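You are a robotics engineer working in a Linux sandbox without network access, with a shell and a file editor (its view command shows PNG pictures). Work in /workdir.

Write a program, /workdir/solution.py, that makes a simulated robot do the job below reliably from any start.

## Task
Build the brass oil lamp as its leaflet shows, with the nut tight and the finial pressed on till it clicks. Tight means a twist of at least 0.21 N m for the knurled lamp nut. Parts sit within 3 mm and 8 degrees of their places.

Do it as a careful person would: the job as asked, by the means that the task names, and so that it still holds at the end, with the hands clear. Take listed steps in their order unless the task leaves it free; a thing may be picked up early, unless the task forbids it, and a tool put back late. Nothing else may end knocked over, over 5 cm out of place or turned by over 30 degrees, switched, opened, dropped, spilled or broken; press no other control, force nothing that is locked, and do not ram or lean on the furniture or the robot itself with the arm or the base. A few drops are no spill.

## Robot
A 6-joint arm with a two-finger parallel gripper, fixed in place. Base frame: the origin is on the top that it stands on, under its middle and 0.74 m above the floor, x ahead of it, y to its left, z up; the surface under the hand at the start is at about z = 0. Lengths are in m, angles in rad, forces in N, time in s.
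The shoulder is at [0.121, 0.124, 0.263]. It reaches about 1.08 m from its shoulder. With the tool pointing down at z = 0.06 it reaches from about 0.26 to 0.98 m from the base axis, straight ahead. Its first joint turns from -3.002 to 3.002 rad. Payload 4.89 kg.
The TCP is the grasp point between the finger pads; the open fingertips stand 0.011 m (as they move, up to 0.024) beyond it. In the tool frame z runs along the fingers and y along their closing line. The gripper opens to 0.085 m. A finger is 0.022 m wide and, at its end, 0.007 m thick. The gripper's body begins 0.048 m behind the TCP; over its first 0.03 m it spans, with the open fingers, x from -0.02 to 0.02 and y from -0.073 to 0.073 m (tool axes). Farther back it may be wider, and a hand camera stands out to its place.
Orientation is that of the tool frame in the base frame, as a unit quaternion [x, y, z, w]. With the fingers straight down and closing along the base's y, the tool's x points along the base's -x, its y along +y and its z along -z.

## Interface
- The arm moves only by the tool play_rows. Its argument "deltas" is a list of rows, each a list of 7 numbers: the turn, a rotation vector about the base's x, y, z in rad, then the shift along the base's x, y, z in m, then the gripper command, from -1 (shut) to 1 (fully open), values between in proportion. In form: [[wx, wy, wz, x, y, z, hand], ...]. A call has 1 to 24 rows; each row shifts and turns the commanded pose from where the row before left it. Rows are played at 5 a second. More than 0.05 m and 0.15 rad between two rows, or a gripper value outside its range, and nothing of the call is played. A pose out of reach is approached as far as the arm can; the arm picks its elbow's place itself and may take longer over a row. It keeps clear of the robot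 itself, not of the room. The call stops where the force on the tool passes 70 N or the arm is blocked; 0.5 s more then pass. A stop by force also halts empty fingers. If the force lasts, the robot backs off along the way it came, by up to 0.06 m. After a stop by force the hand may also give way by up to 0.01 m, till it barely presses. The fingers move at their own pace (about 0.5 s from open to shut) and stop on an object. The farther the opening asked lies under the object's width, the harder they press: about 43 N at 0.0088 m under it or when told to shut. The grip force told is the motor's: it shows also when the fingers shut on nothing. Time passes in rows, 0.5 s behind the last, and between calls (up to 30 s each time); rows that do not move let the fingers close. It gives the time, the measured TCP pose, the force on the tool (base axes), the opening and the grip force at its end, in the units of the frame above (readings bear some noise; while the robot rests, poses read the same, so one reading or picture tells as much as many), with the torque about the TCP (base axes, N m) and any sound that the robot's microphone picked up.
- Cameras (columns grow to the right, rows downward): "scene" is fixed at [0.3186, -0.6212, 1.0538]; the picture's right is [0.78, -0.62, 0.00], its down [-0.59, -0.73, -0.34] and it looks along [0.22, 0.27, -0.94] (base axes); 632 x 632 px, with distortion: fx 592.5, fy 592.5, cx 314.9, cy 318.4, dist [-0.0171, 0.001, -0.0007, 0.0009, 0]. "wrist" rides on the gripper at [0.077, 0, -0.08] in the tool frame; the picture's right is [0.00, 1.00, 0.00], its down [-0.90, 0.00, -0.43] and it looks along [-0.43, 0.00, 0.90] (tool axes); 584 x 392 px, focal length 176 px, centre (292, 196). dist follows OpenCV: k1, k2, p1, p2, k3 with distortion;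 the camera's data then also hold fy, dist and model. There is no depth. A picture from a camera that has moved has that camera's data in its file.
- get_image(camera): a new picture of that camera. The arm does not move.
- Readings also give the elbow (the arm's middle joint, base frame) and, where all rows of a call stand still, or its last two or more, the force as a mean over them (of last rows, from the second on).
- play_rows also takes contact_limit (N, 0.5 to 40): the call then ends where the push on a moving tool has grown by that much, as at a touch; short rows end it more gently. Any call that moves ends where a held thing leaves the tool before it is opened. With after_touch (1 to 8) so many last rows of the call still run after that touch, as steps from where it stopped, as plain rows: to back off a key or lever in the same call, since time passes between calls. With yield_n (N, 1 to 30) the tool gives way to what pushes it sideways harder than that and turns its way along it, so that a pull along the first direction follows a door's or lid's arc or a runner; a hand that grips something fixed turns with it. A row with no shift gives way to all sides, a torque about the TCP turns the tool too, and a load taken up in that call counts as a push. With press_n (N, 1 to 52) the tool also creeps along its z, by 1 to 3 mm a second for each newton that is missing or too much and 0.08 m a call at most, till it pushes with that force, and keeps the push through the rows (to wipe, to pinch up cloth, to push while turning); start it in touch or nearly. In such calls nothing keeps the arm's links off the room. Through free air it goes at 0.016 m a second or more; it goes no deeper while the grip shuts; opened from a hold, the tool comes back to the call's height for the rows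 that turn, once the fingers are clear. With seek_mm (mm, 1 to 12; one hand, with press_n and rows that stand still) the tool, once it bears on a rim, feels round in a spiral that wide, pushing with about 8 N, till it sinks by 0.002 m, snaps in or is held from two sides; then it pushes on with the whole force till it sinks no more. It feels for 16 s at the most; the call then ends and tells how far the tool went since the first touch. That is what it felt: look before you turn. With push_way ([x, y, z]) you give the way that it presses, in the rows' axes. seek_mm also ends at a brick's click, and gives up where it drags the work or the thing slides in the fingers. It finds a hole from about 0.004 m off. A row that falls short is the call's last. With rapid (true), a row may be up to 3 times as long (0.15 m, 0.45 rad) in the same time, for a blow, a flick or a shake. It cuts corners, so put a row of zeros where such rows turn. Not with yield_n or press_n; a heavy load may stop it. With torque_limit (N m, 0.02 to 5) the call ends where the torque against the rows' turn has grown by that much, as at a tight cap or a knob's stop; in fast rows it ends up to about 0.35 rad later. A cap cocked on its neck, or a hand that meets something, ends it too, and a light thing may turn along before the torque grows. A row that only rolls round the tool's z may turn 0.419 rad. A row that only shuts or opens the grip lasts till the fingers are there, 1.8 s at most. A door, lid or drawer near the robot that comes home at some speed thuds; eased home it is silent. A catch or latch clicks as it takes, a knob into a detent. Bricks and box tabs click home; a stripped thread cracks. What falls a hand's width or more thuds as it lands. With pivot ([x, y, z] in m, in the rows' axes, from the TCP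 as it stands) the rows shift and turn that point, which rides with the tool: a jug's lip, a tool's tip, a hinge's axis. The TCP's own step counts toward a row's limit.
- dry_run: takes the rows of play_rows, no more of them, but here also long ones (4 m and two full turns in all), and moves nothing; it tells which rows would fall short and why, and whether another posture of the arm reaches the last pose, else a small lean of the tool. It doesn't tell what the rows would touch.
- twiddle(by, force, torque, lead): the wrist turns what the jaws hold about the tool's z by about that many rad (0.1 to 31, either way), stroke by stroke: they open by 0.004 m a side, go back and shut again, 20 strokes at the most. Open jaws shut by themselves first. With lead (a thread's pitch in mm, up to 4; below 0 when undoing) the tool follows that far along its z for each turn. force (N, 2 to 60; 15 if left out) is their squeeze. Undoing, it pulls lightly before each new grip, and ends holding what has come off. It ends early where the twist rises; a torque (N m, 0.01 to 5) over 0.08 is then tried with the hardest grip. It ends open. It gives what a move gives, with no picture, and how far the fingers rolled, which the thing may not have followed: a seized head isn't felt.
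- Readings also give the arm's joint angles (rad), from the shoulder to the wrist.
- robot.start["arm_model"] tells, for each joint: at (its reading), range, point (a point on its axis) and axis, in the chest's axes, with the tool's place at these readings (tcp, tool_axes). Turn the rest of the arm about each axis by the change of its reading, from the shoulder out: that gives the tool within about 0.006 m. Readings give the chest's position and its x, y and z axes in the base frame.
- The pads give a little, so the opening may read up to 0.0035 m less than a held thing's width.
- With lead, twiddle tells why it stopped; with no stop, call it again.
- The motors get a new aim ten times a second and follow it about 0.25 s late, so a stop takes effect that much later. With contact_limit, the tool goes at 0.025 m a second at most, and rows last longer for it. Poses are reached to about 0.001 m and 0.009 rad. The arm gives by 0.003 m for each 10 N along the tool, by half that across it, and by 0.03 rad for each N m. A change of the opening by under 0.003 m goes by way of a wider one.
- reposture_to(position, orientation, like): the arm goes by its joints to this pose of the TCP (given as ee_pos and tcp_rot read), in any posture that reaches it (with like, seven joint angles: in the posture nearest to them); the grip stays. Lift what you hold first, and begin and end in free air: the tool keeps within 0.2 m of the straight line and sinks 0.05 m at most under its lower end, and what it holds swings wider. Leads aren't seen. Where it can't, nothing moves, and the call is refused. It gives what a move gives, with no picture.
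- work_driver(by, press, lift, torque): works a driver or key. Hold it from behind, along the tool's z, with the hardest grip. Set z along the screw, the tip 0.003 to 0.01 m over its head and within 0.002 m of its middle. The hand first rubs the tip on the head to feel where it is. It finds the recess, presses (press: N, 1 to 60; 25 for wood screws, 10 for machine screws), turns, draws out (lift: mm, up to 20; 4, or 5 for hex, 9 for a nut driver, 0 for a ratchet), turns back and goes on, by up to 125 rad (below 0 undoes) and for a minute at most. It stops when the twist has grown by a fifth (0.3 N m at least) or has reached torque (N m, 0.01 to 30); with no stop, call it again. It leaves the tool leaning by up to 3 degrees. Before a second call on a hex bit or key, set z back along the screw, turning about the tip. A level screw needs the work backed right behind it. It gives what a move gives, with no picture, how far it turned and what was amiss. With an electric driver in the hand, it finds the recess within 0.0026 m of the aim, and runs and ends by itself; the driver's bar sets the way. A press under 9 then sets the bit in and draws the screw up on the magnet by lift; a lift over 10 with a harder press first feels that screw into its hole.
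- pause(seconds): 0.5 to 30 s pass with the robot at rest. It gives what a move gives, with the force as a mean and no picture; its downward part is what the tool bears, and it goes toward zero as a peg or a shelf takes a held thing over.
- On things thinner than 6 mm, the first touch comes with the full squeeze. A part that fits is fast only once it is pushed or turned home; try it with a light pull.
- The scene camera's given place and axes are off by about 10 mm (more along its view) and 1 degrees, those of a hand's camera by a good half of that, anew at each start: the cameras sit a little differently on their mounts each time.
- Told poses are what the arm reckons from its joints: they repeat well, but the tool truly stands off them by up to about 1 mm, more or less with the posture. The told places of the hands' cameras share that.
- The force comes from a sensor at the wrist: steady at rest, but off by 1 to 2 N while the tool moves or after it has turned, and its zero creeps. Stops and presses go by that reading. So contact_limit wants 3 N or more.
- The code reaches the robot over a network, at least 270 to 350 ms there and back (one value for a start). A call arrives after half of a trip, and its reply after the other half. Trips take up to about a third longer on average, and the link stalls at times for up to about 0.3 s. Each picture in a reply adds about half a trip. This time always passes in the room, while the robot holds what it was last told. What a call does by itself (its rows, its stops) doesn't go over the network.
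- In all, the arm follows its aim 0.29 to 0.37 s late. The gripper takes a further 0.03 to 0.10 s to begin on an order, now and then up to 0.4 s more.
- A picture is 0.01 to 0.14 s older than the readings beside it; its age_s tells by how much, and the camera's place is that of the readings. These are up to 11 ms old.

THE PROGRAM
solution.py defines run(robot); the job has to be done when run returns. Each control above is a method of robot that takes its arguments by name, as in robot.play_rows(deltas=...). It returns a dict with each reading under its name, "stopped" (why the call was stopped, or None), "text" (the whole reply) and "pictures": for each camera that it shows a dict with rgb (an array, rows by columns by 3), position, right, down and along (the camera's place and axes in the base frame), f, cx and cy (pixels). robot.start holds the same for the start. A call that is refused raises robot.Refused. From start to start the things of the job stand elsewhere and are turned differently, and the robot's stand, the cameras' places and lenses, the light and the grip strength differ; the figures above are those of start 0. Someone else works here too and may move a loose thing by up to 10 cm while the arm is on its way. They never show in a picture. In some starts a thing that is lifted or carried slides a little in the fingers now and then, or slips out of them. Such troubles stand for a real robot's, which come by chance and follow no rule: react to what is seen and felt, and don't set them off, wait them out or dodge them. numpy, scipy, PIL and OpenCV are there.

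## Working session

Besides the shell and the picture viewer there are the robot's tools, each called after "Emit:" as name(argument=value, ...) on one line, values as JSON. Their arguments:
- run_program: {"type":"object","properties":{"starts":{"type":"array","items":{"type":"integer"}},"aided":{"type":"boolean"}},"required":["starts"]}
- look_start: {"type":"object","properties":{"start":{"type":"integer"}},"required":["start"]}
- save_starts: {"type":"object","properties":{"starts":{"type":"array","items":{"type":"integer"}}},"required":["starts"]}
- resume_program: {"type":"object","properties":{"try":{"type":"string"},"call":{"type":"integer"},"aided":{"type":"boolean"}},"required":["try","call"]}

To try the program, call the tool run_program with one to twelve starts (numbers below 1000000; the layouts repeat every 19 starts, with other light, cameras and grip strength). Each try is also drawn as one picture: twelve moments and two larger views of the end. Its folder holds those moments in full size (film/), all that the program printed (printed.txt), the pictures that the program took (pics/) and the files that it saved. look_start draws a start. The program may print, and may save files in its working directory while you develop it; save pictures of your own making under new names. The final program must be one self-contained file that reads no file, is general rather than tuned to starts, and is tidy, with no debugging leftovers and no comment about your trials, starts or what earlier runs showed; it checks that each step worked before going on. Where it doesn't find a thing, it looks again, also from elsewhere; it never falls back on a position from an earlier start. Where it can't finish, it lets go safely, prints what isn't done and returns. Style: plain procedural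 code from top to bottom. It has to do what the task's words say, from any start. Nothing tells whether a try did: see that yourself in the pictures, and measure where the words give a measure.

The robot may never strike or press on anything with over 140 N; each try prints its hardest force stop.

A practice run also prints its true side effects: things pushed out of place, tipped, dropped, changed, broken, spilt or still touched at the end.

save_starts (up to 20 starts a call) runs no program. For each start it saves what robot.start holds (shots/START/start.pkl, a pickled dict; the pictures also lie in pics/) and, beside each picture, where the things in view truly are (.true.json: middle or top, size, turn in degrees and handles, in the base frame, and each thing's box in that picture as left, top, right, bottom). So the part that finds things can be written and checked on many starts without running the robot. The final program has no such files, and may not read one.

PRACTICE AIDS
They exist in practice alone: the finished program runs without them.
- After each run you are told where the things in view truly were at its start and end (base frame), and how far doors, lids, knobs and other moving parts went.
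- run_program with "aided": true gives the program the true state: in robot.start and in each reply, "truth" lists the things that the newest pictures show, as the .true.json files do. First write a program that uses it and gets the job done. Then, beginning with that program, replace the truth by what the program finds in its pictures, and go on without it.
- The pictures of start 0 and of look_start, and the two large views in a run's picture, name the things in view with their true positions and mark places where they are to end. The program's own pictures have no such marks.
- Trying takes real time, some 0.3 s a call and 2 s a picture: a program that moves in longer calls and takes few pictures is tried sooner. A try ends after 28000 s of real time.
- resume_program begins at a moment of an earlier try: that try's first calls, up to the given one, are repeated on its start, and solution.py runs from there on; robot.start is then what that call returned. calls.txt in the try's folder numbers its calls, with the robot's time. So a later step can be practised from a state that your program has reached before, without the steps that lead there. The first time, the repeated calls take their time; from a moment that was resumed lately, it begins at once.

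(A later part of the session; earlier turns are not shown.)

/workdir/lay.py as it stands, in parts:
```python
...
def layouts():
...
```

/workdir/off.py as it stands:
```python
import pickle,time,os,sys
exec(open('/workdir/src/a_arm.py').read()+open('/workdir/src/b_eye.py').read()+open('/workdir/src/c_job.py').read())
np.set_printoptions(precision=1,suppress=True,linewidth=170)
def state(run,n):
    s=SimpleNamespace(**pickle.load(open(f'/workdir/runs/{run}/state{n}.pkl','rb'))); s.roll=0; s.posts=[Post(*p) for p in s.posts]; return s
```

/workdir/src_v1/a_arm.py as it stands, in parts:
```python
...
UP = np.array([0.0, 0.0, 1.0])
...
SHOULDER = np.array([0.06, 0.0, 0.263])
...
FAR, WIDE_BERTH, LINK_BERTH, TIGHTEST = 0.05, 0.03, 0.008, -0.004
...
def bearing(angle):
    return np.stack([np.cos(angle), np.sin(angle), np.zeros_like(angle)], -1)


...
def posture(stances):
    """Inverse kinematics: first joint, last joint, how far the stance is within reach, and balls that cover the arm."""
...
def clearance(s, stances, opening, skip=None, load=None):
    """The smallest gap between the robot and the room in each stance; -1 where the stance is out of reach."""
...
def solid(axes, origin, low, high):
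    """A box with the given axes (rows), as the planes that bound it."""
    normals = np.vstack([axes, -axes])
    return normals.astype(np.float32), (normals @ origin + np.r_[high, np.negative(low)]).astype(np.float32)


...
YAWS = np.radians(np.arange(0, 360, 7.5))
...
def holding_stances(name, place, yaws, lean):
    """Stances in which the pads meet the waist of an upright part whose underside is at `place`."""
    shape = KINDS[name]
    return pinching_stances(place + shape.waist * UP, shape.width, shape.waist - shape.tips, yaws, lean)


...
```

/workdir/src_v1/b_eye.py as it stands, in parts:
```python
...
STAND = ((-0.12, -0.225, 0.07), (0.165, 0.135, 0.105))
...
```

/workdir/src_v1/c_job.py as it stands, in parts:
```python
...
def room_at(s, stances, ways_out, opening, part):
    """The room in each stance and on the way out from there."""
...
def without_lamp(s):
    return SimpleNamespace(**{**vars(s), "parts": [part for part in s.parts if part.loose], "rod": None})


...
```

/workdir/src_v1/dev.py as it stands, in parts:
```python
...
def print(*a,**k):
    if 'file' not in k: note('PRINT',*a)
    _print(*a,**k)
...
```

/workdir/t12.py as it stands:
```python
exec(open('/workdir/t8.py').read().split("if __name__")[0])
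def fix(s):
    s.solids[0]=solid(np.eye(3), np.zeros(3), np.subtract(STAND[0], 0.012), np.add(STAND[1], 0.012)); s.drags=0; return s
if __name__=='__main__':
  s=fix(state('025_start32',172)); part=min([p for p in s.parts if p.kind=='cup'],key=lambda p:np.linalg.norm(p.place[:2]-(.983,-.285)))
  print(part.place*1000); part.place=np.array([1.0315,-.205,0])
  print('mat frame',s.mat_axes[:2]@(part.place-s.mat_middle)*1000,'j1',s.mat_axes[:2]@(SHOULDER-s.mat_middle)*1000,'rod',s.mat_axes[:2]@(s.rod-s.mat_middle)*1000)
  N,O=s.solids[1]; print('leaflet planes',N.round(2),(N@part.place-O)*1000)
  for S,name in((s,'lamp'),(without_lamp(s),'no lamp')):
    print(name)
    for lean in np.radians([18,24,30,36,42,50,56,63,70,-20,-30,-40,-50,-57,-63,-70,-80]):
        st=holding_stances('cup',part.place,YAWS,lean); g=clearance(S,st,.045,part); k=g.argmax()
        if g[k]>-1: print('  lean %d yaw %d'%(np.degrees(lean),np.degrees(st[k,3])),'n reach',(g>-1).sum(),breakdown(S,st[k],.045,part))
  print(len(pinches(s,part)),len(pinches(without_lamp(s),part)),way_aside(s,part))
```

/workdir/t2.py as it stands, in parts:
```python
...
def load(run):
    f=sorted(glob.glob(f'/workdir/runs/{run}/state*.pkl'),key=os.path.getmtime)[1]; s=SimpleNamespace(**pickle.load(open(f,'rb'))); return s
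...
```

```bash
cd /workdir && cat mc.py | cut -c1-220; sed -n 1,12p lay.py | cut -c1-220; grep -n "attitude(\|\[3:\]\|, 3:\]\|eye(3, 5)\|np.c_\[\|np.r_\[.*polar\|(2, 5)" src/a_arm.py src/c_job.py | cut -c1-190
```

```text
exec(open('/workdir/lay.py').read().split("if __name__")[0])
import copy
L=layouts(); rng=np.random.default_rng(0)
pool=np.array([s.mat_axes[:2]@(p.place-s.mat_middle) for s in L.values() for p in s.parts if p.loose and p.kind not in PINS])
_post=posture
SL=[0]
def posture(st):
    r=_post(st); return r[:4]+(r[4]-SL[0],)
def best(s,place,yaws,leans):
    part=SimpleNamespace(kind='cup',place=place,axis=UP,loose=True)
    st=np.vstack([holding_stances('cup',place,yaws,l) for l in leans]); st=st[_post(st)[2]>0]
    if not len(st): return -1
    g=clearance(s,st,.045); o=np.argsort(-g)[:30]; st=st[o]
    return max(room_at(s,st,w,.045,None).max() for w in (UP,-attitude(st[:,3],st[:,4])[...,2]))
coarse=(YAWS,np.arange(*SWING,.1)); fine=(np.radians(np.arange(0,360,3)),np.arange(-1.1,.9,.04))
res=[]
for k,s0 in L.items():
    s=copy.copy(s0); s.posts=[]; s.parts=[p for p in s0.parts if p.kind=='foot']+[SimpleNamespace(kind='large tier',place=s0.rod+.072*UP,axis=UP,loose=False)]
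    bare=copy.copy(s); bare.parts=[]; bare.rod=None
    P=s.mat_middle+pool@s.mat_axes[:2]; r=np.linalg.norm((P-SHOULDER)[:,:2],axis=1); P=P[(r>.9)&(r<1.06)]; P=P[rng.permutation(len(P))[:14]]
    a=rng.uniform(0,6.28,len(P)); M=P+bearing(a)*rng.uniform(.05,.1,len(P))[:,None]
    for moved_,Q in ((0,P),(1,M)):
      for p in Q:
        SL[0]=0; row=[best(s,p,*coarse)]
        if row[0]<.001:
            row.append(best(s,p,*fine)); SL[0]=.008; row.append(best(s,p,*fine)); SL[0]=0; row.append(best(bare,p,*coarse)); SL[0]=.008; row.append(best(bare,p,*fine))
            print(k,moved_,s.mat_axes[:2]@(p-s.mat_middle)*1000,'r %.3f'%np.linalg.norm((p-SHOULDER)[:2]),np.array(row)*1000,flush=True)
        else: row*=5
        res.append([moved_]+row)
res=np.array(res)
for m in (0,1): print(m,(res[:,0]==m).sum(),(res[res[:,0]==m,1:]<TIGHTEST).sum(0),(res[res[:,0]==m,1:]<0).sum(0))
exec(open('/workdir/off.py').read())
import glob,re
def states(run): return sorted(int(re.findall(r'state(\d+)',f)[0]) for f in glob.glob(f'/workdir/runs/{run}/state*.pkl'))
def layouts():
    L={}
    for d in sorted(glob.glob('/workdir/runs/0[12][0-9]_start*')):
        run=os.path.basename(d); k=int(run.split('start')[1])%19
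        if run[:3] in('017','020','025','027') or run[:3]>'027':
            S=states(run)
            if len(S)>1 and S[0]<10:
                s=state(run,S[1]); s.run=run
                for p in s.parts:
src/a_arm.py:94:def attitude(yaw, lean):
src/a_arm.py:103:    axes = attitude(stances[:, 3], stances[:, 4])
src/a_arm.py:180:    carried = stances[:, None, :3] + np.vstack([load, hand]) @ attitude(stances[:, 3], stances[:, 4]).transpose(0, 2, 1)
src/a_arm.py:220:    return stances + offsets @ np.eye(3, 5)
src/a_arm.py:254:        next_axes = attitude(stance[3], stance[4])
src/a_arm.py:269:    return np.c_[SHOULDER[:2] + polar[:, :1] * bearing(polar[:, 1])[:, :2], polar[:, 2:]]
src/a_arm.py:278:        count = int(fineness * max(length / 0.04, np.hypot(*change[3:]) / 0.13))
src/a_arm.py:279:        if length + change[3:].sum() > 0.002:
src/a_arm.py:287:    trials = np.tile(np.r_[polar[:2], max(height, polar[2]), polar[3:]], (40, 1))
src/a_arm.py:300:        scatter = s.random.uniform(-1, 1, (2, 5)) * [0.12, 0.2, 0, 0, 0]
src/a_arm.py:327:        count = int(max(np.linalg.norm(row[3:]) / 0.03, np.linalg.norm(row[:3]) / 0.1)) + 1
src/a_arm.py:345:    return np.c_[point - along * bearing(yaws) + height * UP, yaws, np.full(len(yaws), lean)]
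src/c_job.py:18:    return np.c_[camera - attitude(yaws, leans) @ CAMERA, yaws, leans]
src/c_job.py:56:        way = path_through([start, lifted(start, 0.4), np.r_[0.47, swing, 0.4, start[3:]]])
src/c_job.py:356:    return np.r_[place - attitude(like[3], like[4]) @ s.grip, like[3:]]
src/c_job.py:382:    in_hand = (part.place + rings.reshape(-1, 3) - take[:3]) @ attitude(take[3], take[4])
src/c_job.py:383:    axes = attitude(YAWS, np.full(len(YAWS), lean))
src/c_job.py:385:    return np.c_[(place - axes @ in_hand.mean(0))[:, :2], np.full(len(YAWS), -lowest), YAWS, np.full(len(YAWS), lean)]
src/c_job.py:437:        for ways_out in (np.tile(UP, (len(yaws), 1)), -attitude(yaws, takes[:, 4])[..., 2]):
```

```bash
cd /workdir && cat > mc2.py <<'E'
import re
src=open('/workdir/lay.py').read().split("if __name__")[0]
exec(src)
import copy
_att=attitude
CANT=[0.0]
def attitude(yaw,lean):
    R=_att(yaw,lean)
    if CANT[0]==0: return R
    return Rotation.from_rotvec(CANT[0]*bearing(yaw).reshape(-1,3)).as_matrix().reshape(R.shape)@R
L=layouts(); rng=np.random.default_rng(0)
def best(s,place,cant,leans=np.arange(-1.1,.81,.1)):
    CANT[0]=cant; out=-1
    st=np.vstack([holding_stances('cup',place,YAWS,l) for l in leans])
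    w=place+.02*UP
    st[:,:3]=w+Rotation.from_rotvec(cant*bearing(st[:,3])).apply(st[:,:3]-w)
    st=st[posture(st)[2]>0]
    if not len(st): return -1
    g=clearance(s,st,.045); o=np.argsort(-g)[:30]; st=st[o]
    return max(room_at(s,st,w,.045,None).max() for w in (UP,-attitude(st[:,3],st[:,4])[...,2]))
if __name__=='__main__':
  exec(open('/workdir/t12.py').read().split("if __name__")[0].split('\n',1)[1])
  s=without_lamp(fix(state('025_start32',172))); s.parts=[]
  print('case 70',[round(best(s,np.array([1.0315,-.205,0]),c)*1000,1) for c in np.radians([0,10,-10,20,-20,30,-30])])
  res=[]; tot=0
  for k,s0 in sorted(L.items()):
    s=fix(copy.copy(s0)); s.posts=[]; s.parts=[]; s.rod=None
    P=np.array([p.place for p in s0.parts if p.loose]); tot+=len(P)*6
    P=np.repeat(P,6,0); a=rng.uniform(0,6.28,len(P)); M=P+bearing(a)*rng.uniform(.05,.1,len(P))[:,None]
    for p in M:
        gap=min(np.max(N@(p+.005*UP)-O) for N,O in s.solids); r=np.linalg.norm((p-SHOULDER)[:2])
        if gap<.02 or (r<.85 and gap>.08): continue
        row=[best(s,p,0)]
        if row[0]<TIGHTEST:
            for c in np.radians([10,20,30]): row.append(max(row[-1],best(s,p,c),best(s,p,-c)))
            print(k,s.mat_axes[:2]@(p-s.mat_middle)*1000,'r %.3f gap %.0f'%(r,gap*1000),np.array(row)*1000,flush=True); res.append([r]+row)
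  res=np.array(res); print(tot,len(res),(res[:,0]>1.07).sum(),(res[res[:,0]<1.07,1:]<TIGHTEST).sum(0))
E
timeout 560 python mc2.py | tail -60
```

```text
Traceback (most recent call last):
  File "/workdir/mc2.py", line 22, in <module>
    exec(open('/workdir/t12.py').read().split("if __name__")[0].split('\n',1)[1])
         ~~~~~~~~~~~~~~~~~~~~~~~~~~~~~~~~~~~~~~~~~~~~~~~~~~~~~~~~~~~~~~~~~~~~^^^
IndexError: list index out of range
```

```bash
cd /workdir && python - <<'E'
t=open('mc2.py').read()
t=t.replace("""  exec(open('/workdir/t12.py').read().split("if __name__")[0].split('\\n',1)[1])
""","")
t=t.replace("_att=attitude","""def fix(s):
    s.solids=[solid(np.eye(3), np.zeros(3), np.subtract(STAND[0], 0.012), np.add(STAND[1], 0.012))]+s.solids[1:]; s.drags=0; return s
_att=attitude""")
open('mc2.py','w').write(t)
E
timeout 560 python mc2.py | tail -60
```

```text
case 70 [np.float64(-31.3), np.float64(-25.6), np.float64(-29.8), np.float64(-24.1), np.float64(-25.6), np.float64(-13.6), np.float64(-21.7)]
1 [528.5  75.7] r 1.144 gap 291 [-1000 -1000 -1000 -1000]
1 [515.4  49.3] r 1.124 gap 295 [-1000 -1000 -1000 -1000]
1 [521.3  -6.1] r 1.115 gap 300 [-1000 -1000 -1000 -1000]
1 [479.2  75.6] r 1.097 gap 260 [-1000 -1000 -1000 -1000]
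1 [454.4 178.9] r 1.112 gap 188 [-1000 -1000 -1000 -1000]
3 [252.5 290.9] r 0.934 gap 39 [-9.9 -8.6 -1.6  6.2]
5 [467.1  51.6] r 1.078 gap 300 [-1000 -1000 -1000 -1000]
5 [346.2 323.6] r 1.086 gap 43 [-1000 -1000 -1000 -1000]
6 [394.7 218.8] r 1.075 gap 148 [-1000.      3.2     6.      7.9]
10 [402.2 220.9] r 1.083 gap 146 [-1000 -1000 -1000 -1000]
10 [383.9 241. ] r 1.076 gap 126 [-1000.      1.1     2.6     6. ]
10 [245.3 240.3] r 0.956 gap 32 [-17.3 -14.9  -6.1   3.3]
10 [360.5 279.9] r 1.075 gap 87 [-15.4 -14.9 -10.8  -9.6]
10 [310.5 339.5] r 1.065 gap 28 [-35.7 -35.  -28.5 -27.9]
11 [530.8  73.8] r 1.081 gap 293 [-1000 -1000 -1000 -1000]
11 [220.1 256.4] r 0.911 gap 29 [-6.7 -0.5 10.8 15.2]
12 [311.7 253.8] r 1.005 gap 72 [-6.6 -4.6  0.9  7.5]
12 [264.7 209.2] r 0.943 gap 27 [-6.6 -1.7  4.4  7.6]
12 [450.9 166.4] r 1.093 gap 201 [-1000 -1000 -1000 -1000]
13 [243.2 289.3] r 0.980 gap 27 [-37.7 -36.1 -31.  -22.7]
14 [470.1  35.2] r 1.077 gap 268 [-1000.  -1000.      0.5     4.3]
14 [237.2 267.9] r 0.964 gap 35 [-15.9 -10.2 -10.1   0.9]
15 [481.5  92.7] r 1.105 gap 268 [-1000 -1000 -1000 -1000]
15 [440.3 122.9] r 1.077 gap 228 [-1000.  -1000.  -1000.      3.9]
15 [463.2 190.4] r 1.124 gap 177 [-1000 -1000 -1000 -1000]
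15 [260.  311.3] r 1.008 gap 56 [-16.9 -16.8  -9.   -5.3]
15 [278.1 302.5] r 1.018 gap 64 [-8.8 -7.7  0.   7.8]
16 [387.  211.4] r 1.116 gap 156 [-1000 -1000 -1000 -1000]
16 [394.3 170.9] r 1.106 gap 196 [-1000 -1000 -1000 -1000]
16 [382.6 134.1] r 1.081 gap 200 [-1000 -1000 -1000 -1000]
16 [378.7 148.4] r 1.083 gap 196 [-1000 -1000 -1000 -1000]
16 [383.1 148.8] r 1.087 gap 201 [-1000 -1000 -1000 -1000]
16 [350.2 271.1] r 1.111 gap 96 [-1000 -1000 -1000 -1000]
17 [228. 298.] r 0.900 gap 22 [-16.3  -7.8   2.4   4.3]
1938 34 23 [11  9  5  3]
```

```bash
cd /workdir && cat runs/035_start72/pics/997_wrist.json | cut -c1-400; echo; python - <<'E'
import json,glob,numpy as np
d='/workdir/runs/035_start72'
calls=[l.split() for l in open(d+'/calls.txt') if l[0].isdigit()]
print(calls[:3], len(glob.glob(d+'/pics/*.json')), sum(c[3]=='get_image' for c in calls))
T={int(c[0]):float(c[1]) for c in calls}
fs=sorted(glob.glob(d+'/pics/*wrist.json'),key=lambda f:int(f.split('/')[-1].split('_')[0]))
print([f.split('/')[-1] for f in fs[:5]],[f.split('/')[-1] for f in fs[-3:]])
out=[]
for f in fs:
    j=json.load(open(f)); n=int(f.split('/')[-1].split('_')[0])
    p=np.array(j['position']); R=np.array([j['right'],j['down'],j['along']]).T
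    y=R[:,0]; z=-.43*R[:,1]+.9*R[:,2]; x=np.cross(y,z); tcp=p-.077*x+.08*z
    if tcp[2]<.05: out.append(f"{n}@{T.get(n)}:{(tcp*1000).round().astype(int).tolist()} lean{np.degrees(np.arctan2(-x[2],-z[2])):.0f}")
print('; '.join(out))
E
```

```text
{"position": [0.6775, -0.4595, 0.3233], "right": [0.865, 0.5017, 0.0012], "down": [0.3519, -0.6085, 0.7112], "along": [0.3576, -0.6148, -0.7029], "f": 175.5, "cx": 292.0, "cy": 196.0, "age_s": 0.031}

[['1', '17.2', 's', 'play_rows'], ['2', '19.0', 's', 'play_rows'], ['3', '19.4', 's', 'get_image']] 433 431
['000_wrist.json', '004_wrist.json', '010_wrist.json', '014_wrist.json', '018_wrist.json'] ['1414_wrist.json', '1417_wrist.json', '1423_wrist.json']
71@193.1:[653, -407, 27] lean39; 108@263.1:[654, -512, 31] lean39; 140@334.8:[380, -111, 32] lean36; 179@410.2:[1020, -365, 43] lean36; 214@497.7:[995, -414, 44] lean30; 240@553.0:[970, -360, 42] lean20; 242@557.9:[970, -359, 42] lean20; 244@566.1:[963, -376, 42] lean20; 246@568.2:[963, -376, 43] lean20; 260@590.3:[894, -505, 43] lean18; 264@602.1:[894, -505, 43] lean18; 299@676.6:[999, -251, 44] lean36; 325@733.7:[797, -522, 41] lean-0; 328@738.9:[797, -522, 41] lean-0; 350@780.6:[881, -326, 41] lean0; 353@790.3:[881, -326, 41] lean0; 378@836.6:[822, -344, 41] lean-0; 381@841.5:[822, -344, 41] lean-0; 419@928.5:[555, -4, 28] lean36; 452@1003.9:[735, -304, 31] lean24; 471@1055.5:[483, 70, 31] lean0; 475@1067.9:[483, 71, 31] lean0; 511@1138.5:[970, -359, 42] lean20; 513@1140.7:[970, -359, 42] lean20; 515@1146.5:[963, -377, 43] lean20; 517@1149.8:[963, -377, 43] lean20; 532@1184.5:[482, 70, 31] lean-0; 535@1189.8:[482, 70, 31] lean-0; 561@1242.2:[742, -458, 41] lean0; 564@1246.2:[742, -458, 41] lean0; 589@1302.2:[785, -239, 41] lean-0; 592@1313.4:[785, -239, 41] lean-0; 618@1381.1:[489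, -438, 41] lean-0; 621@1387.7:[489, -438, 41] lean-0; 644@1460.3:[982, -372, 33] lean-20; 673@1550.0:[826, -336, 34] lean-0; 675@1554.5:[794, -323, 35] lean-0; 677@1559.4:[773, -358, 35] lean0; 679@1570.4:[809, -378, 35] lean0; 693@1592.6:[793, -363, 32] lean-35; 721@1679.2:[840, -322, 35] lean0; 724@1684.4:[807, -307, 36] lean-0; 726@1698.0:[786, -343, 35] lean-0; 728@1703.2:[822, -364, 36] lean0; 742@1735.0:[811, -339, 41] lean-0; 745@1743.3:[811, -339, 42] lean-0; 770@1820.8:[892, -364, 35] lean-0; 772@1829.8:[859, -350, 36] lean-0; 774@1835.5:[838, -387, 35] lean0; 776@1838.8:[874, -408, 37] lean-0; 790@1870.3:[870, -380, 27] lean-0; 818@1959.0:[837, -324, 36] lean-0; 820@1961.0:[803, -311, 36] lean-0; 823@1970.2:[783, -346, 36] lean0; 825@1973.5:[818, -367, 36] lean-0; 838@2006.4:[813, -338, 27] lean-0; 863@2088.7:[837, -326, 36] lean0; 865@2092.0:[803, -313, 35] lean-0; 867@2094.2:[783, -349, 36] lean-0; 869@2101.8:[818, -370, 37] lean-0; 882@2138.2:[814, -338, 27] lean-0; 910@2224.0:[837, -323, 37] lean0; 912@2227.3:[804, -310, 36] lean-0; 914@2229.5:[783, -345, 36] lean0; 916@2237.4:[819, -367, 36] lean0; 930@2269.6:[812, -339, 27] lean-0; 958@2360.5:[837, -324, 36] lean-0; 960@2362.5:[804, -310, 35] lean-0; 962@2367.8:[783, -346, 36] lean0; 964@2373.0:[818, -365, 35] lean-0; 978@2405.3:[811, -339, 27] lean-0; 1006@2484.9:[836, -322, 35] lean0; 1008@2491.6:[802, -309, 35] lean-0; 1010@2494.9:[782, -345, 36] lean-0; 1012@2498.1:[817, -365, 36] lean-0; 1026@2535.6:[811, -339, 27] lean0; 1053@2620.4:[835, -322, 35] lean-0; 1055@2625.9:[802, -309, 35] lean-0; 1057@2629.1:[782, -344, 35] lean-0; 1059@2632.3:[817, -364, 35] lean-0; 1072@2666.1:[811, -340, 27] lean0; 1100@2747.6:[554, -501, 34] lean-0; 1102@2750.9:[525, -474, 35] lean-0; 1104@2756.4:[498, -494, 35] lean-0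; 1107@2761.2:[550, -517, 35] lean0; 1119@2793.4:[536, -499, 26] lean-60; 1149@2877.9:[606, -565, 32] lean0; 1151@2881.1:[579, -538, 33] lean-0; 1153@2884.3:[560, -545, 33] lean-0; 1156@2894.4:[602, -578, 32] lean0; 1169@2925.3:[575, -566, 29] lean-0; 1197@3020.1:[604, -563, 33] lean-0; 1199@3023.3:[577, -537, 33] lean-0; 1201@3029.0:[559, -544, 33] lean-0; 1204@3034.2:[601, -577, 33] lean0; 1215@3061.2:[573, -565, 29] lean0; 1244@3144.5:[549, -498, 33] lean-0; 1246@3151.4:[523, -474, 33] lean0; 1248@3154.7:[496, -499, 33] lean0; 1251@3158.5:[546, -513, 33] lean0; 1263@3188.9:[509, -496, 32] lean-35; 1291@3246.7:[555, -502, 35] lean-0; 1293@3249.1:[526, -473, 35] lean0; 1295@3252.5:[497, -494, 35] lean-0; 1298@3256.3:[551, -517, 36] lean0; 1311@3281.9:[524, -502, 41] lean-0; 1314@3287.8:[524, -502, 41] lean-0; 1350@3519.9:[388, -336, 30] lean24; 1368@None:[537, -143, 27] lean12; 1371@None:[537, -143, 27] lean12; 1390@None:[565, -84, 27] lean-0; 1393@None:[565, -84, 27] lean-0; 1414@None:[462, -260, 33] lean-0; 1417@None:[462, -260, 33] lean0
```

```bash
cd /workdir && md5sum solution.py final_v1.py && wc -l src/*.py solution.py && diff -r src src_v1 && echo same
```

```text
755ca35e7e34341311ee5dfd0c972c7e  solution.py
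755ca35e7e34341311ee5dfd0c972c7e  final_v1.py
   365 src/a_arm.py
   478 src/b_eye.py
   730 src/c_job.py
    78 src/dev.py
  1573 solution.py
  3224 total
same
```

```bash
cd /workdir && cat src/a_arm.py
```

```text
"""Build the brass oil lamp.

The hand camera finds the parts and the rod. Each part is taken with its axis upright, lowered to its seat and
only then let go. Low on the rod the hand leans, so that the rod passes beside it.

A stance is (x, y, z, yaw, lean): the place of the TCP, the bearing of the hand's camera side, and how far the
hand leans to that side. The fingers always close along a level line.
"""
import re
from collections import Counter, namedtuple
from contextlib import suppress
from itertools import dropwhile
from types import SimpleNamespace

import cv2
import numpy as np
from scipy.optimize import least_squares, linear_sum_assignment
from scipy.spatial.transform import Rotation

UP = np.array([0.0, 0.0, 1.0])


def kind(tint, outline, hole, width, waist, tips):
    """Shape of a part, given in mm: rings (radius, height) of its outline, whether it has a hole on top, and the
    width at which, the height at which and the height down to which the fingers take it."""
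    outline = np.array(outline) / 1000
    return SimpleNamespace(tint=tint, outline=outline, hole=hole, width=width / 1000, waist=waist / 1000,
                           tips=tips / 1000, radius=outline[:, 0].max(), height=outline[:, 1].max())


KINDS = {
    "foot": kind("brass", [(59.5, 0), (60, 5), (45, 15), (30, 22), (12, 26)], False, 120, 5, 2),
    "collar": kind("brass", [(23.5, 0), (23.5, 7.5), (11.5, 14)], True, 48, 6, 2.5),
    "large baluster": kind("brass", [(10, 0), (14.5, 5), (18.5, 13), (19, 19), (15.5, 27), (11, 32)], True, 40, 16, 6),
    "large tier": kind("brass", [(73.5, 0), (74, 4), (12, 16)], True, 24, 12, 5.5),
    "cup": kind("brass", [(10, 0), (16.5, 18.5), (17.2, 28)], False, 35, 24, 17),
    "red bead": kind("red", [(11, 0), (15.5, 5), (16, 11), (12.5, 17)], True, 32, 8.5, 2),
    "small baluster": kind("brass", [(10, 0), (13, 10), (13, 14), (10.5, 24)], True, 28, 12, 4),
    "small tier": kind("brass", [(51, 0), (51.5, 4), (12, 16)], True, 24, 12, 6),
    "green bead": kind("green", [(10.5, 0), (14.5, 6), (15, 11), (12, 17)], True, 32, 8.5, 3),
    "blue disc": kind("blue", [(21, 0), (21.2, 7.5), (10, 13.3)], True, 42, 5, 2),
    "nut": kind("brass", [(9, 0), (12.5, 3.5), (13.7, 13.2)], True, 29, 8, 3),
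    "finial": kind("brass", [(7.5, 0), (11, 14), (10.5, 20.5), (4.2, 30), (0.5, 34)], False, 24, 16, 8),
}
ROD_RADIUS, ROD_TOP, ROD_THREAD = 0.004, 0.2005, 0.029
HOLE_RADIUS, RIM_RADIUS, MARK_SEEN = 0.0042, 0.0168, 0.2
PINS = {"large tier": (6, 0.06), "small tier": (4, 0.04)}
REVERSIBLE = ("large baluster", "small baluster", "red bead", "green bead")
PLATE, PIN_TOP = 0.004, 0.013

SHOULDER = np.array([0.06, 0.0, 0.263])
UPPER_ARM, FOREARM, WRIST_SIDE, WRIST_OUT, TOOL_LENGTH = 0.425, 0.392, 0.134, 0.1, 0.242
FULL_OPENING, HALF_FINGER = 0.085, 0.011
FAR, WIDE_BERTH, LINK_BERTH, TIGHTEST = 0.05, 0.03, 0.008, -0.004

Post = namedtuple("Post", "x y radius top bottom", defaults=[-1.0])
MAST, PEDESTAL = Post(-0.09, -0.17, 0.03, 1.0), Post(0.0, 0.0, 0.12, 0.08)


class Trouble(Exception):
    """A step that could not be done."""


class NoWay(Trouble):
    """A place that the arm can't get to."""


class Slipped(Trouble):
    """A part that has left the fingers."""


class DeadEnd(Exception):
    """Something that trying again won't mend."""


# ---------------------------------------------------------------- the arm's shape

def unit(vectors):
    return vectors / np.linalg.norm(vectors, axis=-1, keepdims=True)


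def bearing(angle):
    return np.stack([np.cos(angle), np.sin(angle), np.zeros_like(angle)], -1)


def heading(vector):
    return np.arctan2(vector[1], vector[0])


def wrap(angle):
    return (angle + np.pi) % (2 * np.pi) - np.pi


def attitude(yaw, lean):
    """The tool's axes, as columns."""
    side, cos, sin = bearing(yaw), np.cos(lean)[..., None], np.sin(lean)[..., None]
    x, z = side * cos - UP * sin, -UP * cos - side * sin
    return np.stack([x, np.cross(z, x), z], -1)


def posture(stances):
    """Inverse kinematics: first joint, last joint, how far the stance is within reach, and balls that cover the arm."""
    axes = attitude(stances[:, 3], stances[:, 4])
    x, z = axes[..., 0], axes[..., 2]
    wrist = stances[:, :3] - TOOL_LENGTH * z - SHOULDER
    spread = np.hypot(wrist[:, 0], wrist[:, 1])
    swing = np.arctan2(wrist[:, 1], wrist[:, 0]) - np.arcsin(np.minimum(WRIST_SIDE / spread, 1))
    ahead, left = bearing(swing), bearing(swing + np.pi / 2)
    out = unit(np.cross(z, left))
    joint = wrist - WRIST_OUT * out
    far, high = (joint * ahead).sum(1), joint[:, 2]
    bend = np.arccos(np.clip((far ** 2 + high ** 2 - UPPER_ARM ** 2 - FOREARM ** 2) / (2 * UPPER_ARM * FOREARM), -1, 1))
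    pitch = np.arctan2(far, high) - np.arctan2(FOREARM * np.sin(bend), UPPER_ARM + FOREARM * np.cos(bend))
    roll = np.arctan2((x * np.cross(out, z)).sum(1), -(x * out).sum(1))
    span = np.hypot(far, high)
    slack = np.min([3 * (UPPER_ARM + FOREARM - 0.001 - span), span - 0.165, spread - 0.245,
                    np.hypot(*(stances[:, :2] - SHOULDER[:2]).T) - 0.19,
                    0.2 * (2.9 - abs(swing)), 0.4 * (pitch + 0.75), 0.2 * (2.98 - abs(roll))], 0)
    elbow = UPPER_ARM * (ahead * np.sin(pitch)[:, None] + UP * np.cos(pitch)[:, None])
    forearm_end = joint - WRIST_SIDE * left
    links = [(0.5 * elbow + 0.138 * left, elbow + 0.138 * left, 0.062),
             (elbow, forearm_end, 0.047),
             (0.2 * elbow + 0.8 * forearm_end - 0.02 * left, joint, 0.064),
             (joint - 0.02 * out, wrist + 0.02 * out, 0.052),
             (wrist - 0.03 * z, wrist + 0.07 * z, 0.047),
             (wrist + 0.07 * z, wrist + 0.118 * z, 0.036)]
    steps = np.linspace(0, 1, 7)[:, None]
    balls = np.concatenate([a[:, None] + steps * (b - a)[:, None] for a, b, _ in links], 1) + SHOULDER
    return swing, roll, slack, balls, np.repeat([radius for _, _, radius in links], len(steps))


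def fingertip(opening):
    """How far the fingertips stand beyond the TCP."""
    return np.sqrt(0.0572 ** 2 - (opening / 2 - 0.0053) ** 2) - 0.0324


def block(low, high, step):
    ticks = [np.linspace(a, b, int(np.ceil((b - a) / step)) + 1) for a, b in zip(low, high)]
    return np.stack(np.meshgrid(*ticks), -1).reshape(-1, 3)


def hand_points(opening):
    """Points that fill the hand, in tool axes, each with the room that it needs round it."""
    y, z = opening / 2, fingertip(opening)
    rings = block((0, 0, -0.12), (2 * np.pi, 0, -0.078), 0.25)
    pieces = [(block((-HALF_FINGER, y, z - 0.04), (HALF_FINGER, y + 0.008, z), 0.008), 0.0),
              (block((-0.02, y + 0.002, z - 0.055), (0.02, y + 0.03, z - 0.04), 0.015), 0.002),
              (block((-0.02, 0, -0.078), (0.02, 0.073, -0.048), 0.01)[::2], 0.0),
              (block((-0.02, 0, -0.048), (0.02, 0.01, -0.048), 0.005), -0.003),
              (0.0375 * bearing(rings[:, 0]) + rings[:, 2:] * UP, 0.0),
              (block((-0.052, 0, -0.118), (-0.034, 0.018, -0.075), 0.009), 0.0),
              (block((0.066, 0, -0.112), (0.095, 0.018, -0.075), 0.015), 0.004),
              (block((0.036, 0, -0.125), (0.07, 0.01, -0.105), 0.02), 0.004)]
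    points = np.vstack([piece for piece, _ in pieces])
    room = np.concatenate([np.full(len(piece), need) for piece, need in pieces])
    return np.vstack([points, points * [1, -1, 1]]), np.tile(room, 2)


def upright(part):
    return part.axis[2] > 0.99


def post(part):
    """An upright cylinder round a part."""
    shape, (x, y, z) = KINDS[part.kind], part.place
    if abs(part.axis[2]) < 0.99:
        return Post(x, y, np.hypot(shape.radius, 0.4 * shape.height), z + 2 * shape.radius)
    if part.kind in PINS and not part.loose:
        return Post(x, y, shape.radius, z + PIN_TOP, z)
    return Post(x, y, shape.radius, z + shape.height, z if part.kind == "cup" and not part.loose else -1.0)


def clearance(s, stances, opening, skip=None, load=None):
    """The smallest gap between the robot and the room in each stance; -1 where the stance is out of reach."""
    _, _, slack, balls, radii = posture(stances)
    result, reachable = np.full(len(stances), -1.0), slack > 0
    stances, balls = stances[reachable], balls[reachable]
    hand, room = hand_points(opening)
    load = np.zeros((0, 3)) if load is None else load
    carried = stances[:, None, :3] + np.vstack([load, hand]) @ attitude(stances[:, 3], stances[:, 4]).transpose(0, 2, 1)
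    points = np.concatenate([carried, balls], 1).astype(np.float32)
    x, y, z = np.ascontiguousarray(points.transpose(2, 0, 1))
    gaps = np.where(np.linalg.norm(points - stances[:, None, :3], axis=2) > 0.09, z, FAR).astype(np.float32)
    gaps[:, :len(load)] = FAR
    posts = [post(part) for part in s.parts if part is not skip] + s.posts + [MAST, PEDESTAL]
    if s.rod is not None:
        posts.append(Post(*s.rod[:2], ROD_RADIUS, ROD_TOP))
    for post_x, post_y, radius, top, bottom in posts:
        near = (abs(x - post_x) < radius + 0.1) & (abs(y - post_y) < radius + 0.1) & (z < top + 0.1)
        beside = np.hypot(x[near] - post_x, y[near] - post_y) - radius
        above = np.maximum(z[near] - top, bottom - z[near])
        gap = np.where((beside > 0) & (above > 0), np.hypot(beside, above), np.maximum(beside, above))
        gaps[near] = np.minimum(gaps[near], gap)
    gaps[:, -len(radii):] -= LINK_BERTH
    for normals, offsets in s.solids:
        gaps = np.minimum(gaps, np.max([points @ normal - offset for normal, offset in zip(normals, offsets)], 0))
    gaps = gaps - np.r_[np.zeros(len(load)), room, radii]
    result[reachable] = np.minimum(gaps.min(1, initial=FAR), slack[reachable])
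    return result


def solid(axes, origin, low, high):
    """A box with the given axes (rows), as the planes that bound it."""
    normals = np.vstack([axes, -axes])
    return normals.astype(np.float32), (normals @ origin + np.r_[high, np.negative(low)]).astype(np.float32)


# ---------------------------------------------------------------- moving

def tool_pose(s):
    return np.array(s.reply["ee_pos"]), Rotation.from_quat(s.reply["tcp_rot"]).as_matrix()


def present_stance(s):
    position, axes = tool_pose(s)
    return np.r_[position, np.arctan2(axes[0, 1], -axes[1, 1]), np.arctan2(-axes[2, 0], -axes[2, 2])]


def moved(stances, offsets):
    return stances + offsets @ np.eye(3, 5)


def raised(stances, height):
    return moved(stances, height * UP)


def play(s, rows, **options):
    """Play rows of (turn, shift) with the present grip command; tell whether they all ran."""
    command = float(np.clip(2 * s.command / FULL_OPENING - 1, -1, 1))
    rows = [[float(value) for value in row] + [command] for row in rows]
    for first in range(0, len(rows), 24):
        s.reply = s.robot.play_rows(deltas=rows[first:first + 24], **options)
        if s.reply["stopped"]:
            return False
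        if any("out of reach" in reading for reading in s.reply):
            raise NoWay("the arm does not reach there")
    return True


def shift(s, offset, step=0.03, **options):
    count = int(np.linalg.norm(offset) / step) + 1
    return play(s, [np.r_[0, 0, 0, offset / count]] * count, **options)


def set_fingers(s, opening):
    s.command = opening
    play(s, [np.zeros(6)] * 2)


def rows_through(s, stances):
    position, axes = tool_pose(s)
    rows = []
    for stance in stances:
        next_axes = attitude(stance[3], stance[4])
        rows.append(np.r_[Rotation.from_matrix(next_axes @ axes.T).as_rotvec(), stance[:3] - position])
        position, axes = stance[:3], next_axes
    return rows


def to_polar(stance):
    """A stance about the first joint's axis, its yaw counted in whole turns as the last joint has it."""
    swing, roll = posture(stance[None])[:2]
    yaw = swing[0] - roll[0] + np.pi
    x, y = stance[:2] - SHOULDER[:2]
    return np.array([np.hypot(x, y), np.arctan2(y, x), stance[2], yaw + wrap(stance[3] - yaw), stance[4]])


def from_polar(polar):
    return np.c_[SHOULDER[:2] + polar[:, :1] * bearing(polar[:, 1])[:, :2], polar[:, 2:]]


def path_through(corners, fineness=1):
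    """Stances through corners in polar form, `fineness` to a row; the hand slows down at each corner."""
    path = []
    for a, b in zip(corners, corners[1:]):
        change = abs(b - a)
        length = np.linalg.norm(change[:3] * [1, max(a[0], b[0]), 1])
        count = int(fineness * max(length / 0.04, np.hypot(*change[3:]) / 0.13))
        if length + change[3:].sum() > 0.002:
            steps = np.r_[np.arange(1, count + 2) / (count + 1), 1]
            path.append(from_polar(a + steps[:, None] * (b - a)))
    return np.vstack(path) if path else from_polar(corners[-1][None])


def lifted(polar, height):
    """The polar stance at no less than this height, drawn in as far as the reach demands."""
    trials = np.tile(np.r_[polar[:2], max(height, polar[2]), polar[3:]], (40, 1))
    trials[:, 0] -= np.arange(40) * 0.005
    return trials[(posture(from_polar(trials))[2] > 0.01).argmax()]


def travel(s, goal, opening=None):
    """Go to a stance by a short way that keeps well clear of things; a part is carried no higher than need be."""
    start, end = to_polar(present_stance(s)), to_polar(goal)
    width = max(s.reply["grip_width"], opening or 0)
    tightest = clearance(s, np.array([present_stance(s), goal]), width, s.held, s.load)
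    ways = [[start, end]] + [[start, lifted(start, height), lifted(end, height), end]
                             for height in (0.12, 0.19, 0.26, 0.32, 0.4)]
    for _ in range(60 if s.solids else 0):
        scatter = s.random.uniform(-1, 1, (2, 5)) * [0.12, 0.2, 0, 0, 0]
        heights = s.random.uniform(0.1, 0.42, 2)
        ways.append([start, lifted(start + scatter[0], heights[0]), lifted(end + scatter[1], heights[1]), end])
    enough = min(0.8 * tightest.min(), tightest.min() - 0.001, 0.015)
    best_cost, best_gap, best = np.inf, -1, None
    for number, corners in enumerate(ways):
        path = path_through(corners, 3)
        gaps = clearance(s, path, width, s.held, s.load)
        cost = (np.maximum(WIDE_BERTH - gaps, 0) ** 2 + 2e-6 + 1e-4 * path[:, 2] ** 2 * (s.held is not None)).sum()
        if cost < best_cost and gaps.min() > min(tightest[0] - 0.002, max(tightest[1], TIGHTEST) - 0.002, 0):
            best_cost, best_gap, best = cost, gaps.min(), corners
        if best_gap >= WIDE_BERTH or (number >= 5 and best_gap > enough):
            break
    if best is None:
        raise NoWay("no clear way for the arm")
    s.command = s.command if opening is None else opening
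    if not play(s, rows_through(s, path_through(best))):
        raise Trouble(f"the arm was stopped on its way ({s.reply['stopped']})")


def settle(s, goal, within=0.0004):
    """Close in on a nearby stance. The arm ignores tiny steps, so each correction rides on a short lift."""
    for gain in (1, 1, 0.7, 0.6, 0.5):
        row = rows_through(s, [goal])[0]
        if np.linalg.norm(row[3:5]) < within and abs(row[5]) < 0.001 and np.linalg.norm(row[:3]) < 0.012:
            return
        lift = np.r_[0, 0, 0, 0.008 * UP]
        count = int(max(np.linalg.norm(row[3:]) / 0.03, np.linalg.norm(row[:3]) / 0.1)) + 1
        play(s, [(gain * row + lift) / count] * count + [np.zeros(6), -lift])


# ---------------------------------------------------------------- choosing how to hold a part

YAWS = np.radians(np.arange(0, 360, 7.5))
LEANS = np.radians([0, 6, 12, 18, 24, 30, 36, 39, 42, 46, 50])
SWING = (-1.1, 0.81)


def pinching_stances(point, width, depth, yaws, lean):
    """Stances in which the pads meet a thing of this width at `point` and reach down by `depth` below it."""
    cos, sin, tip = np.cos(lean), abs(np.sin(lean)), fingertip(width)
    near = depth * sin / cos
    far = min(depth * cos / max(sin, 1e-6), 2 * HALF_FINGER / cos - near)
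    along = (HALF_FINGER * cos - tip * sin + (near - far) / 2) * np.sign(lean)
    height = HALF_FINGER * sin + tip * cos - depth
    return np.c_[point - along * bearing(yaws) + height * UP, yaws, np.full(len(yaws), lean)]


def holding_stances(name, place, yaws, lean):
    """Stances in which the pads meet the waist of an upright part whose underside is at `place`."""
    shape = KINDS[name]
    return pinching_stances(place + shape.waist * UP, shape.width, shape.waist - shape.tips, yaws, lean)


def best_holds(s, part, place, opening, rises, leans=LEANS):
    """For each lean: the stance with most room for holding the part at `place` and straight above, and that room."""
    holds = []
    for lean in leans:
        stances = holding_stances(part.kind, place, YAWS, lean)
        gaps = clearance(s, stances, opening, part)
        for rise in rises:
            free = gaps > 0
            gaps[free] = np.minimum(gaps[free], clearance(s, raised(stances[free], rise), opening, part))
        scores = np.minimum(gaps, 0.008) + 0.1 * np.minimum(gaps, 0.03) - 0.0008 * abs(posture(stances)[1] - s.roll)
        holds.append((gaps[scores.argmax()], stances[scores.argmax()]))
    return holds
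```

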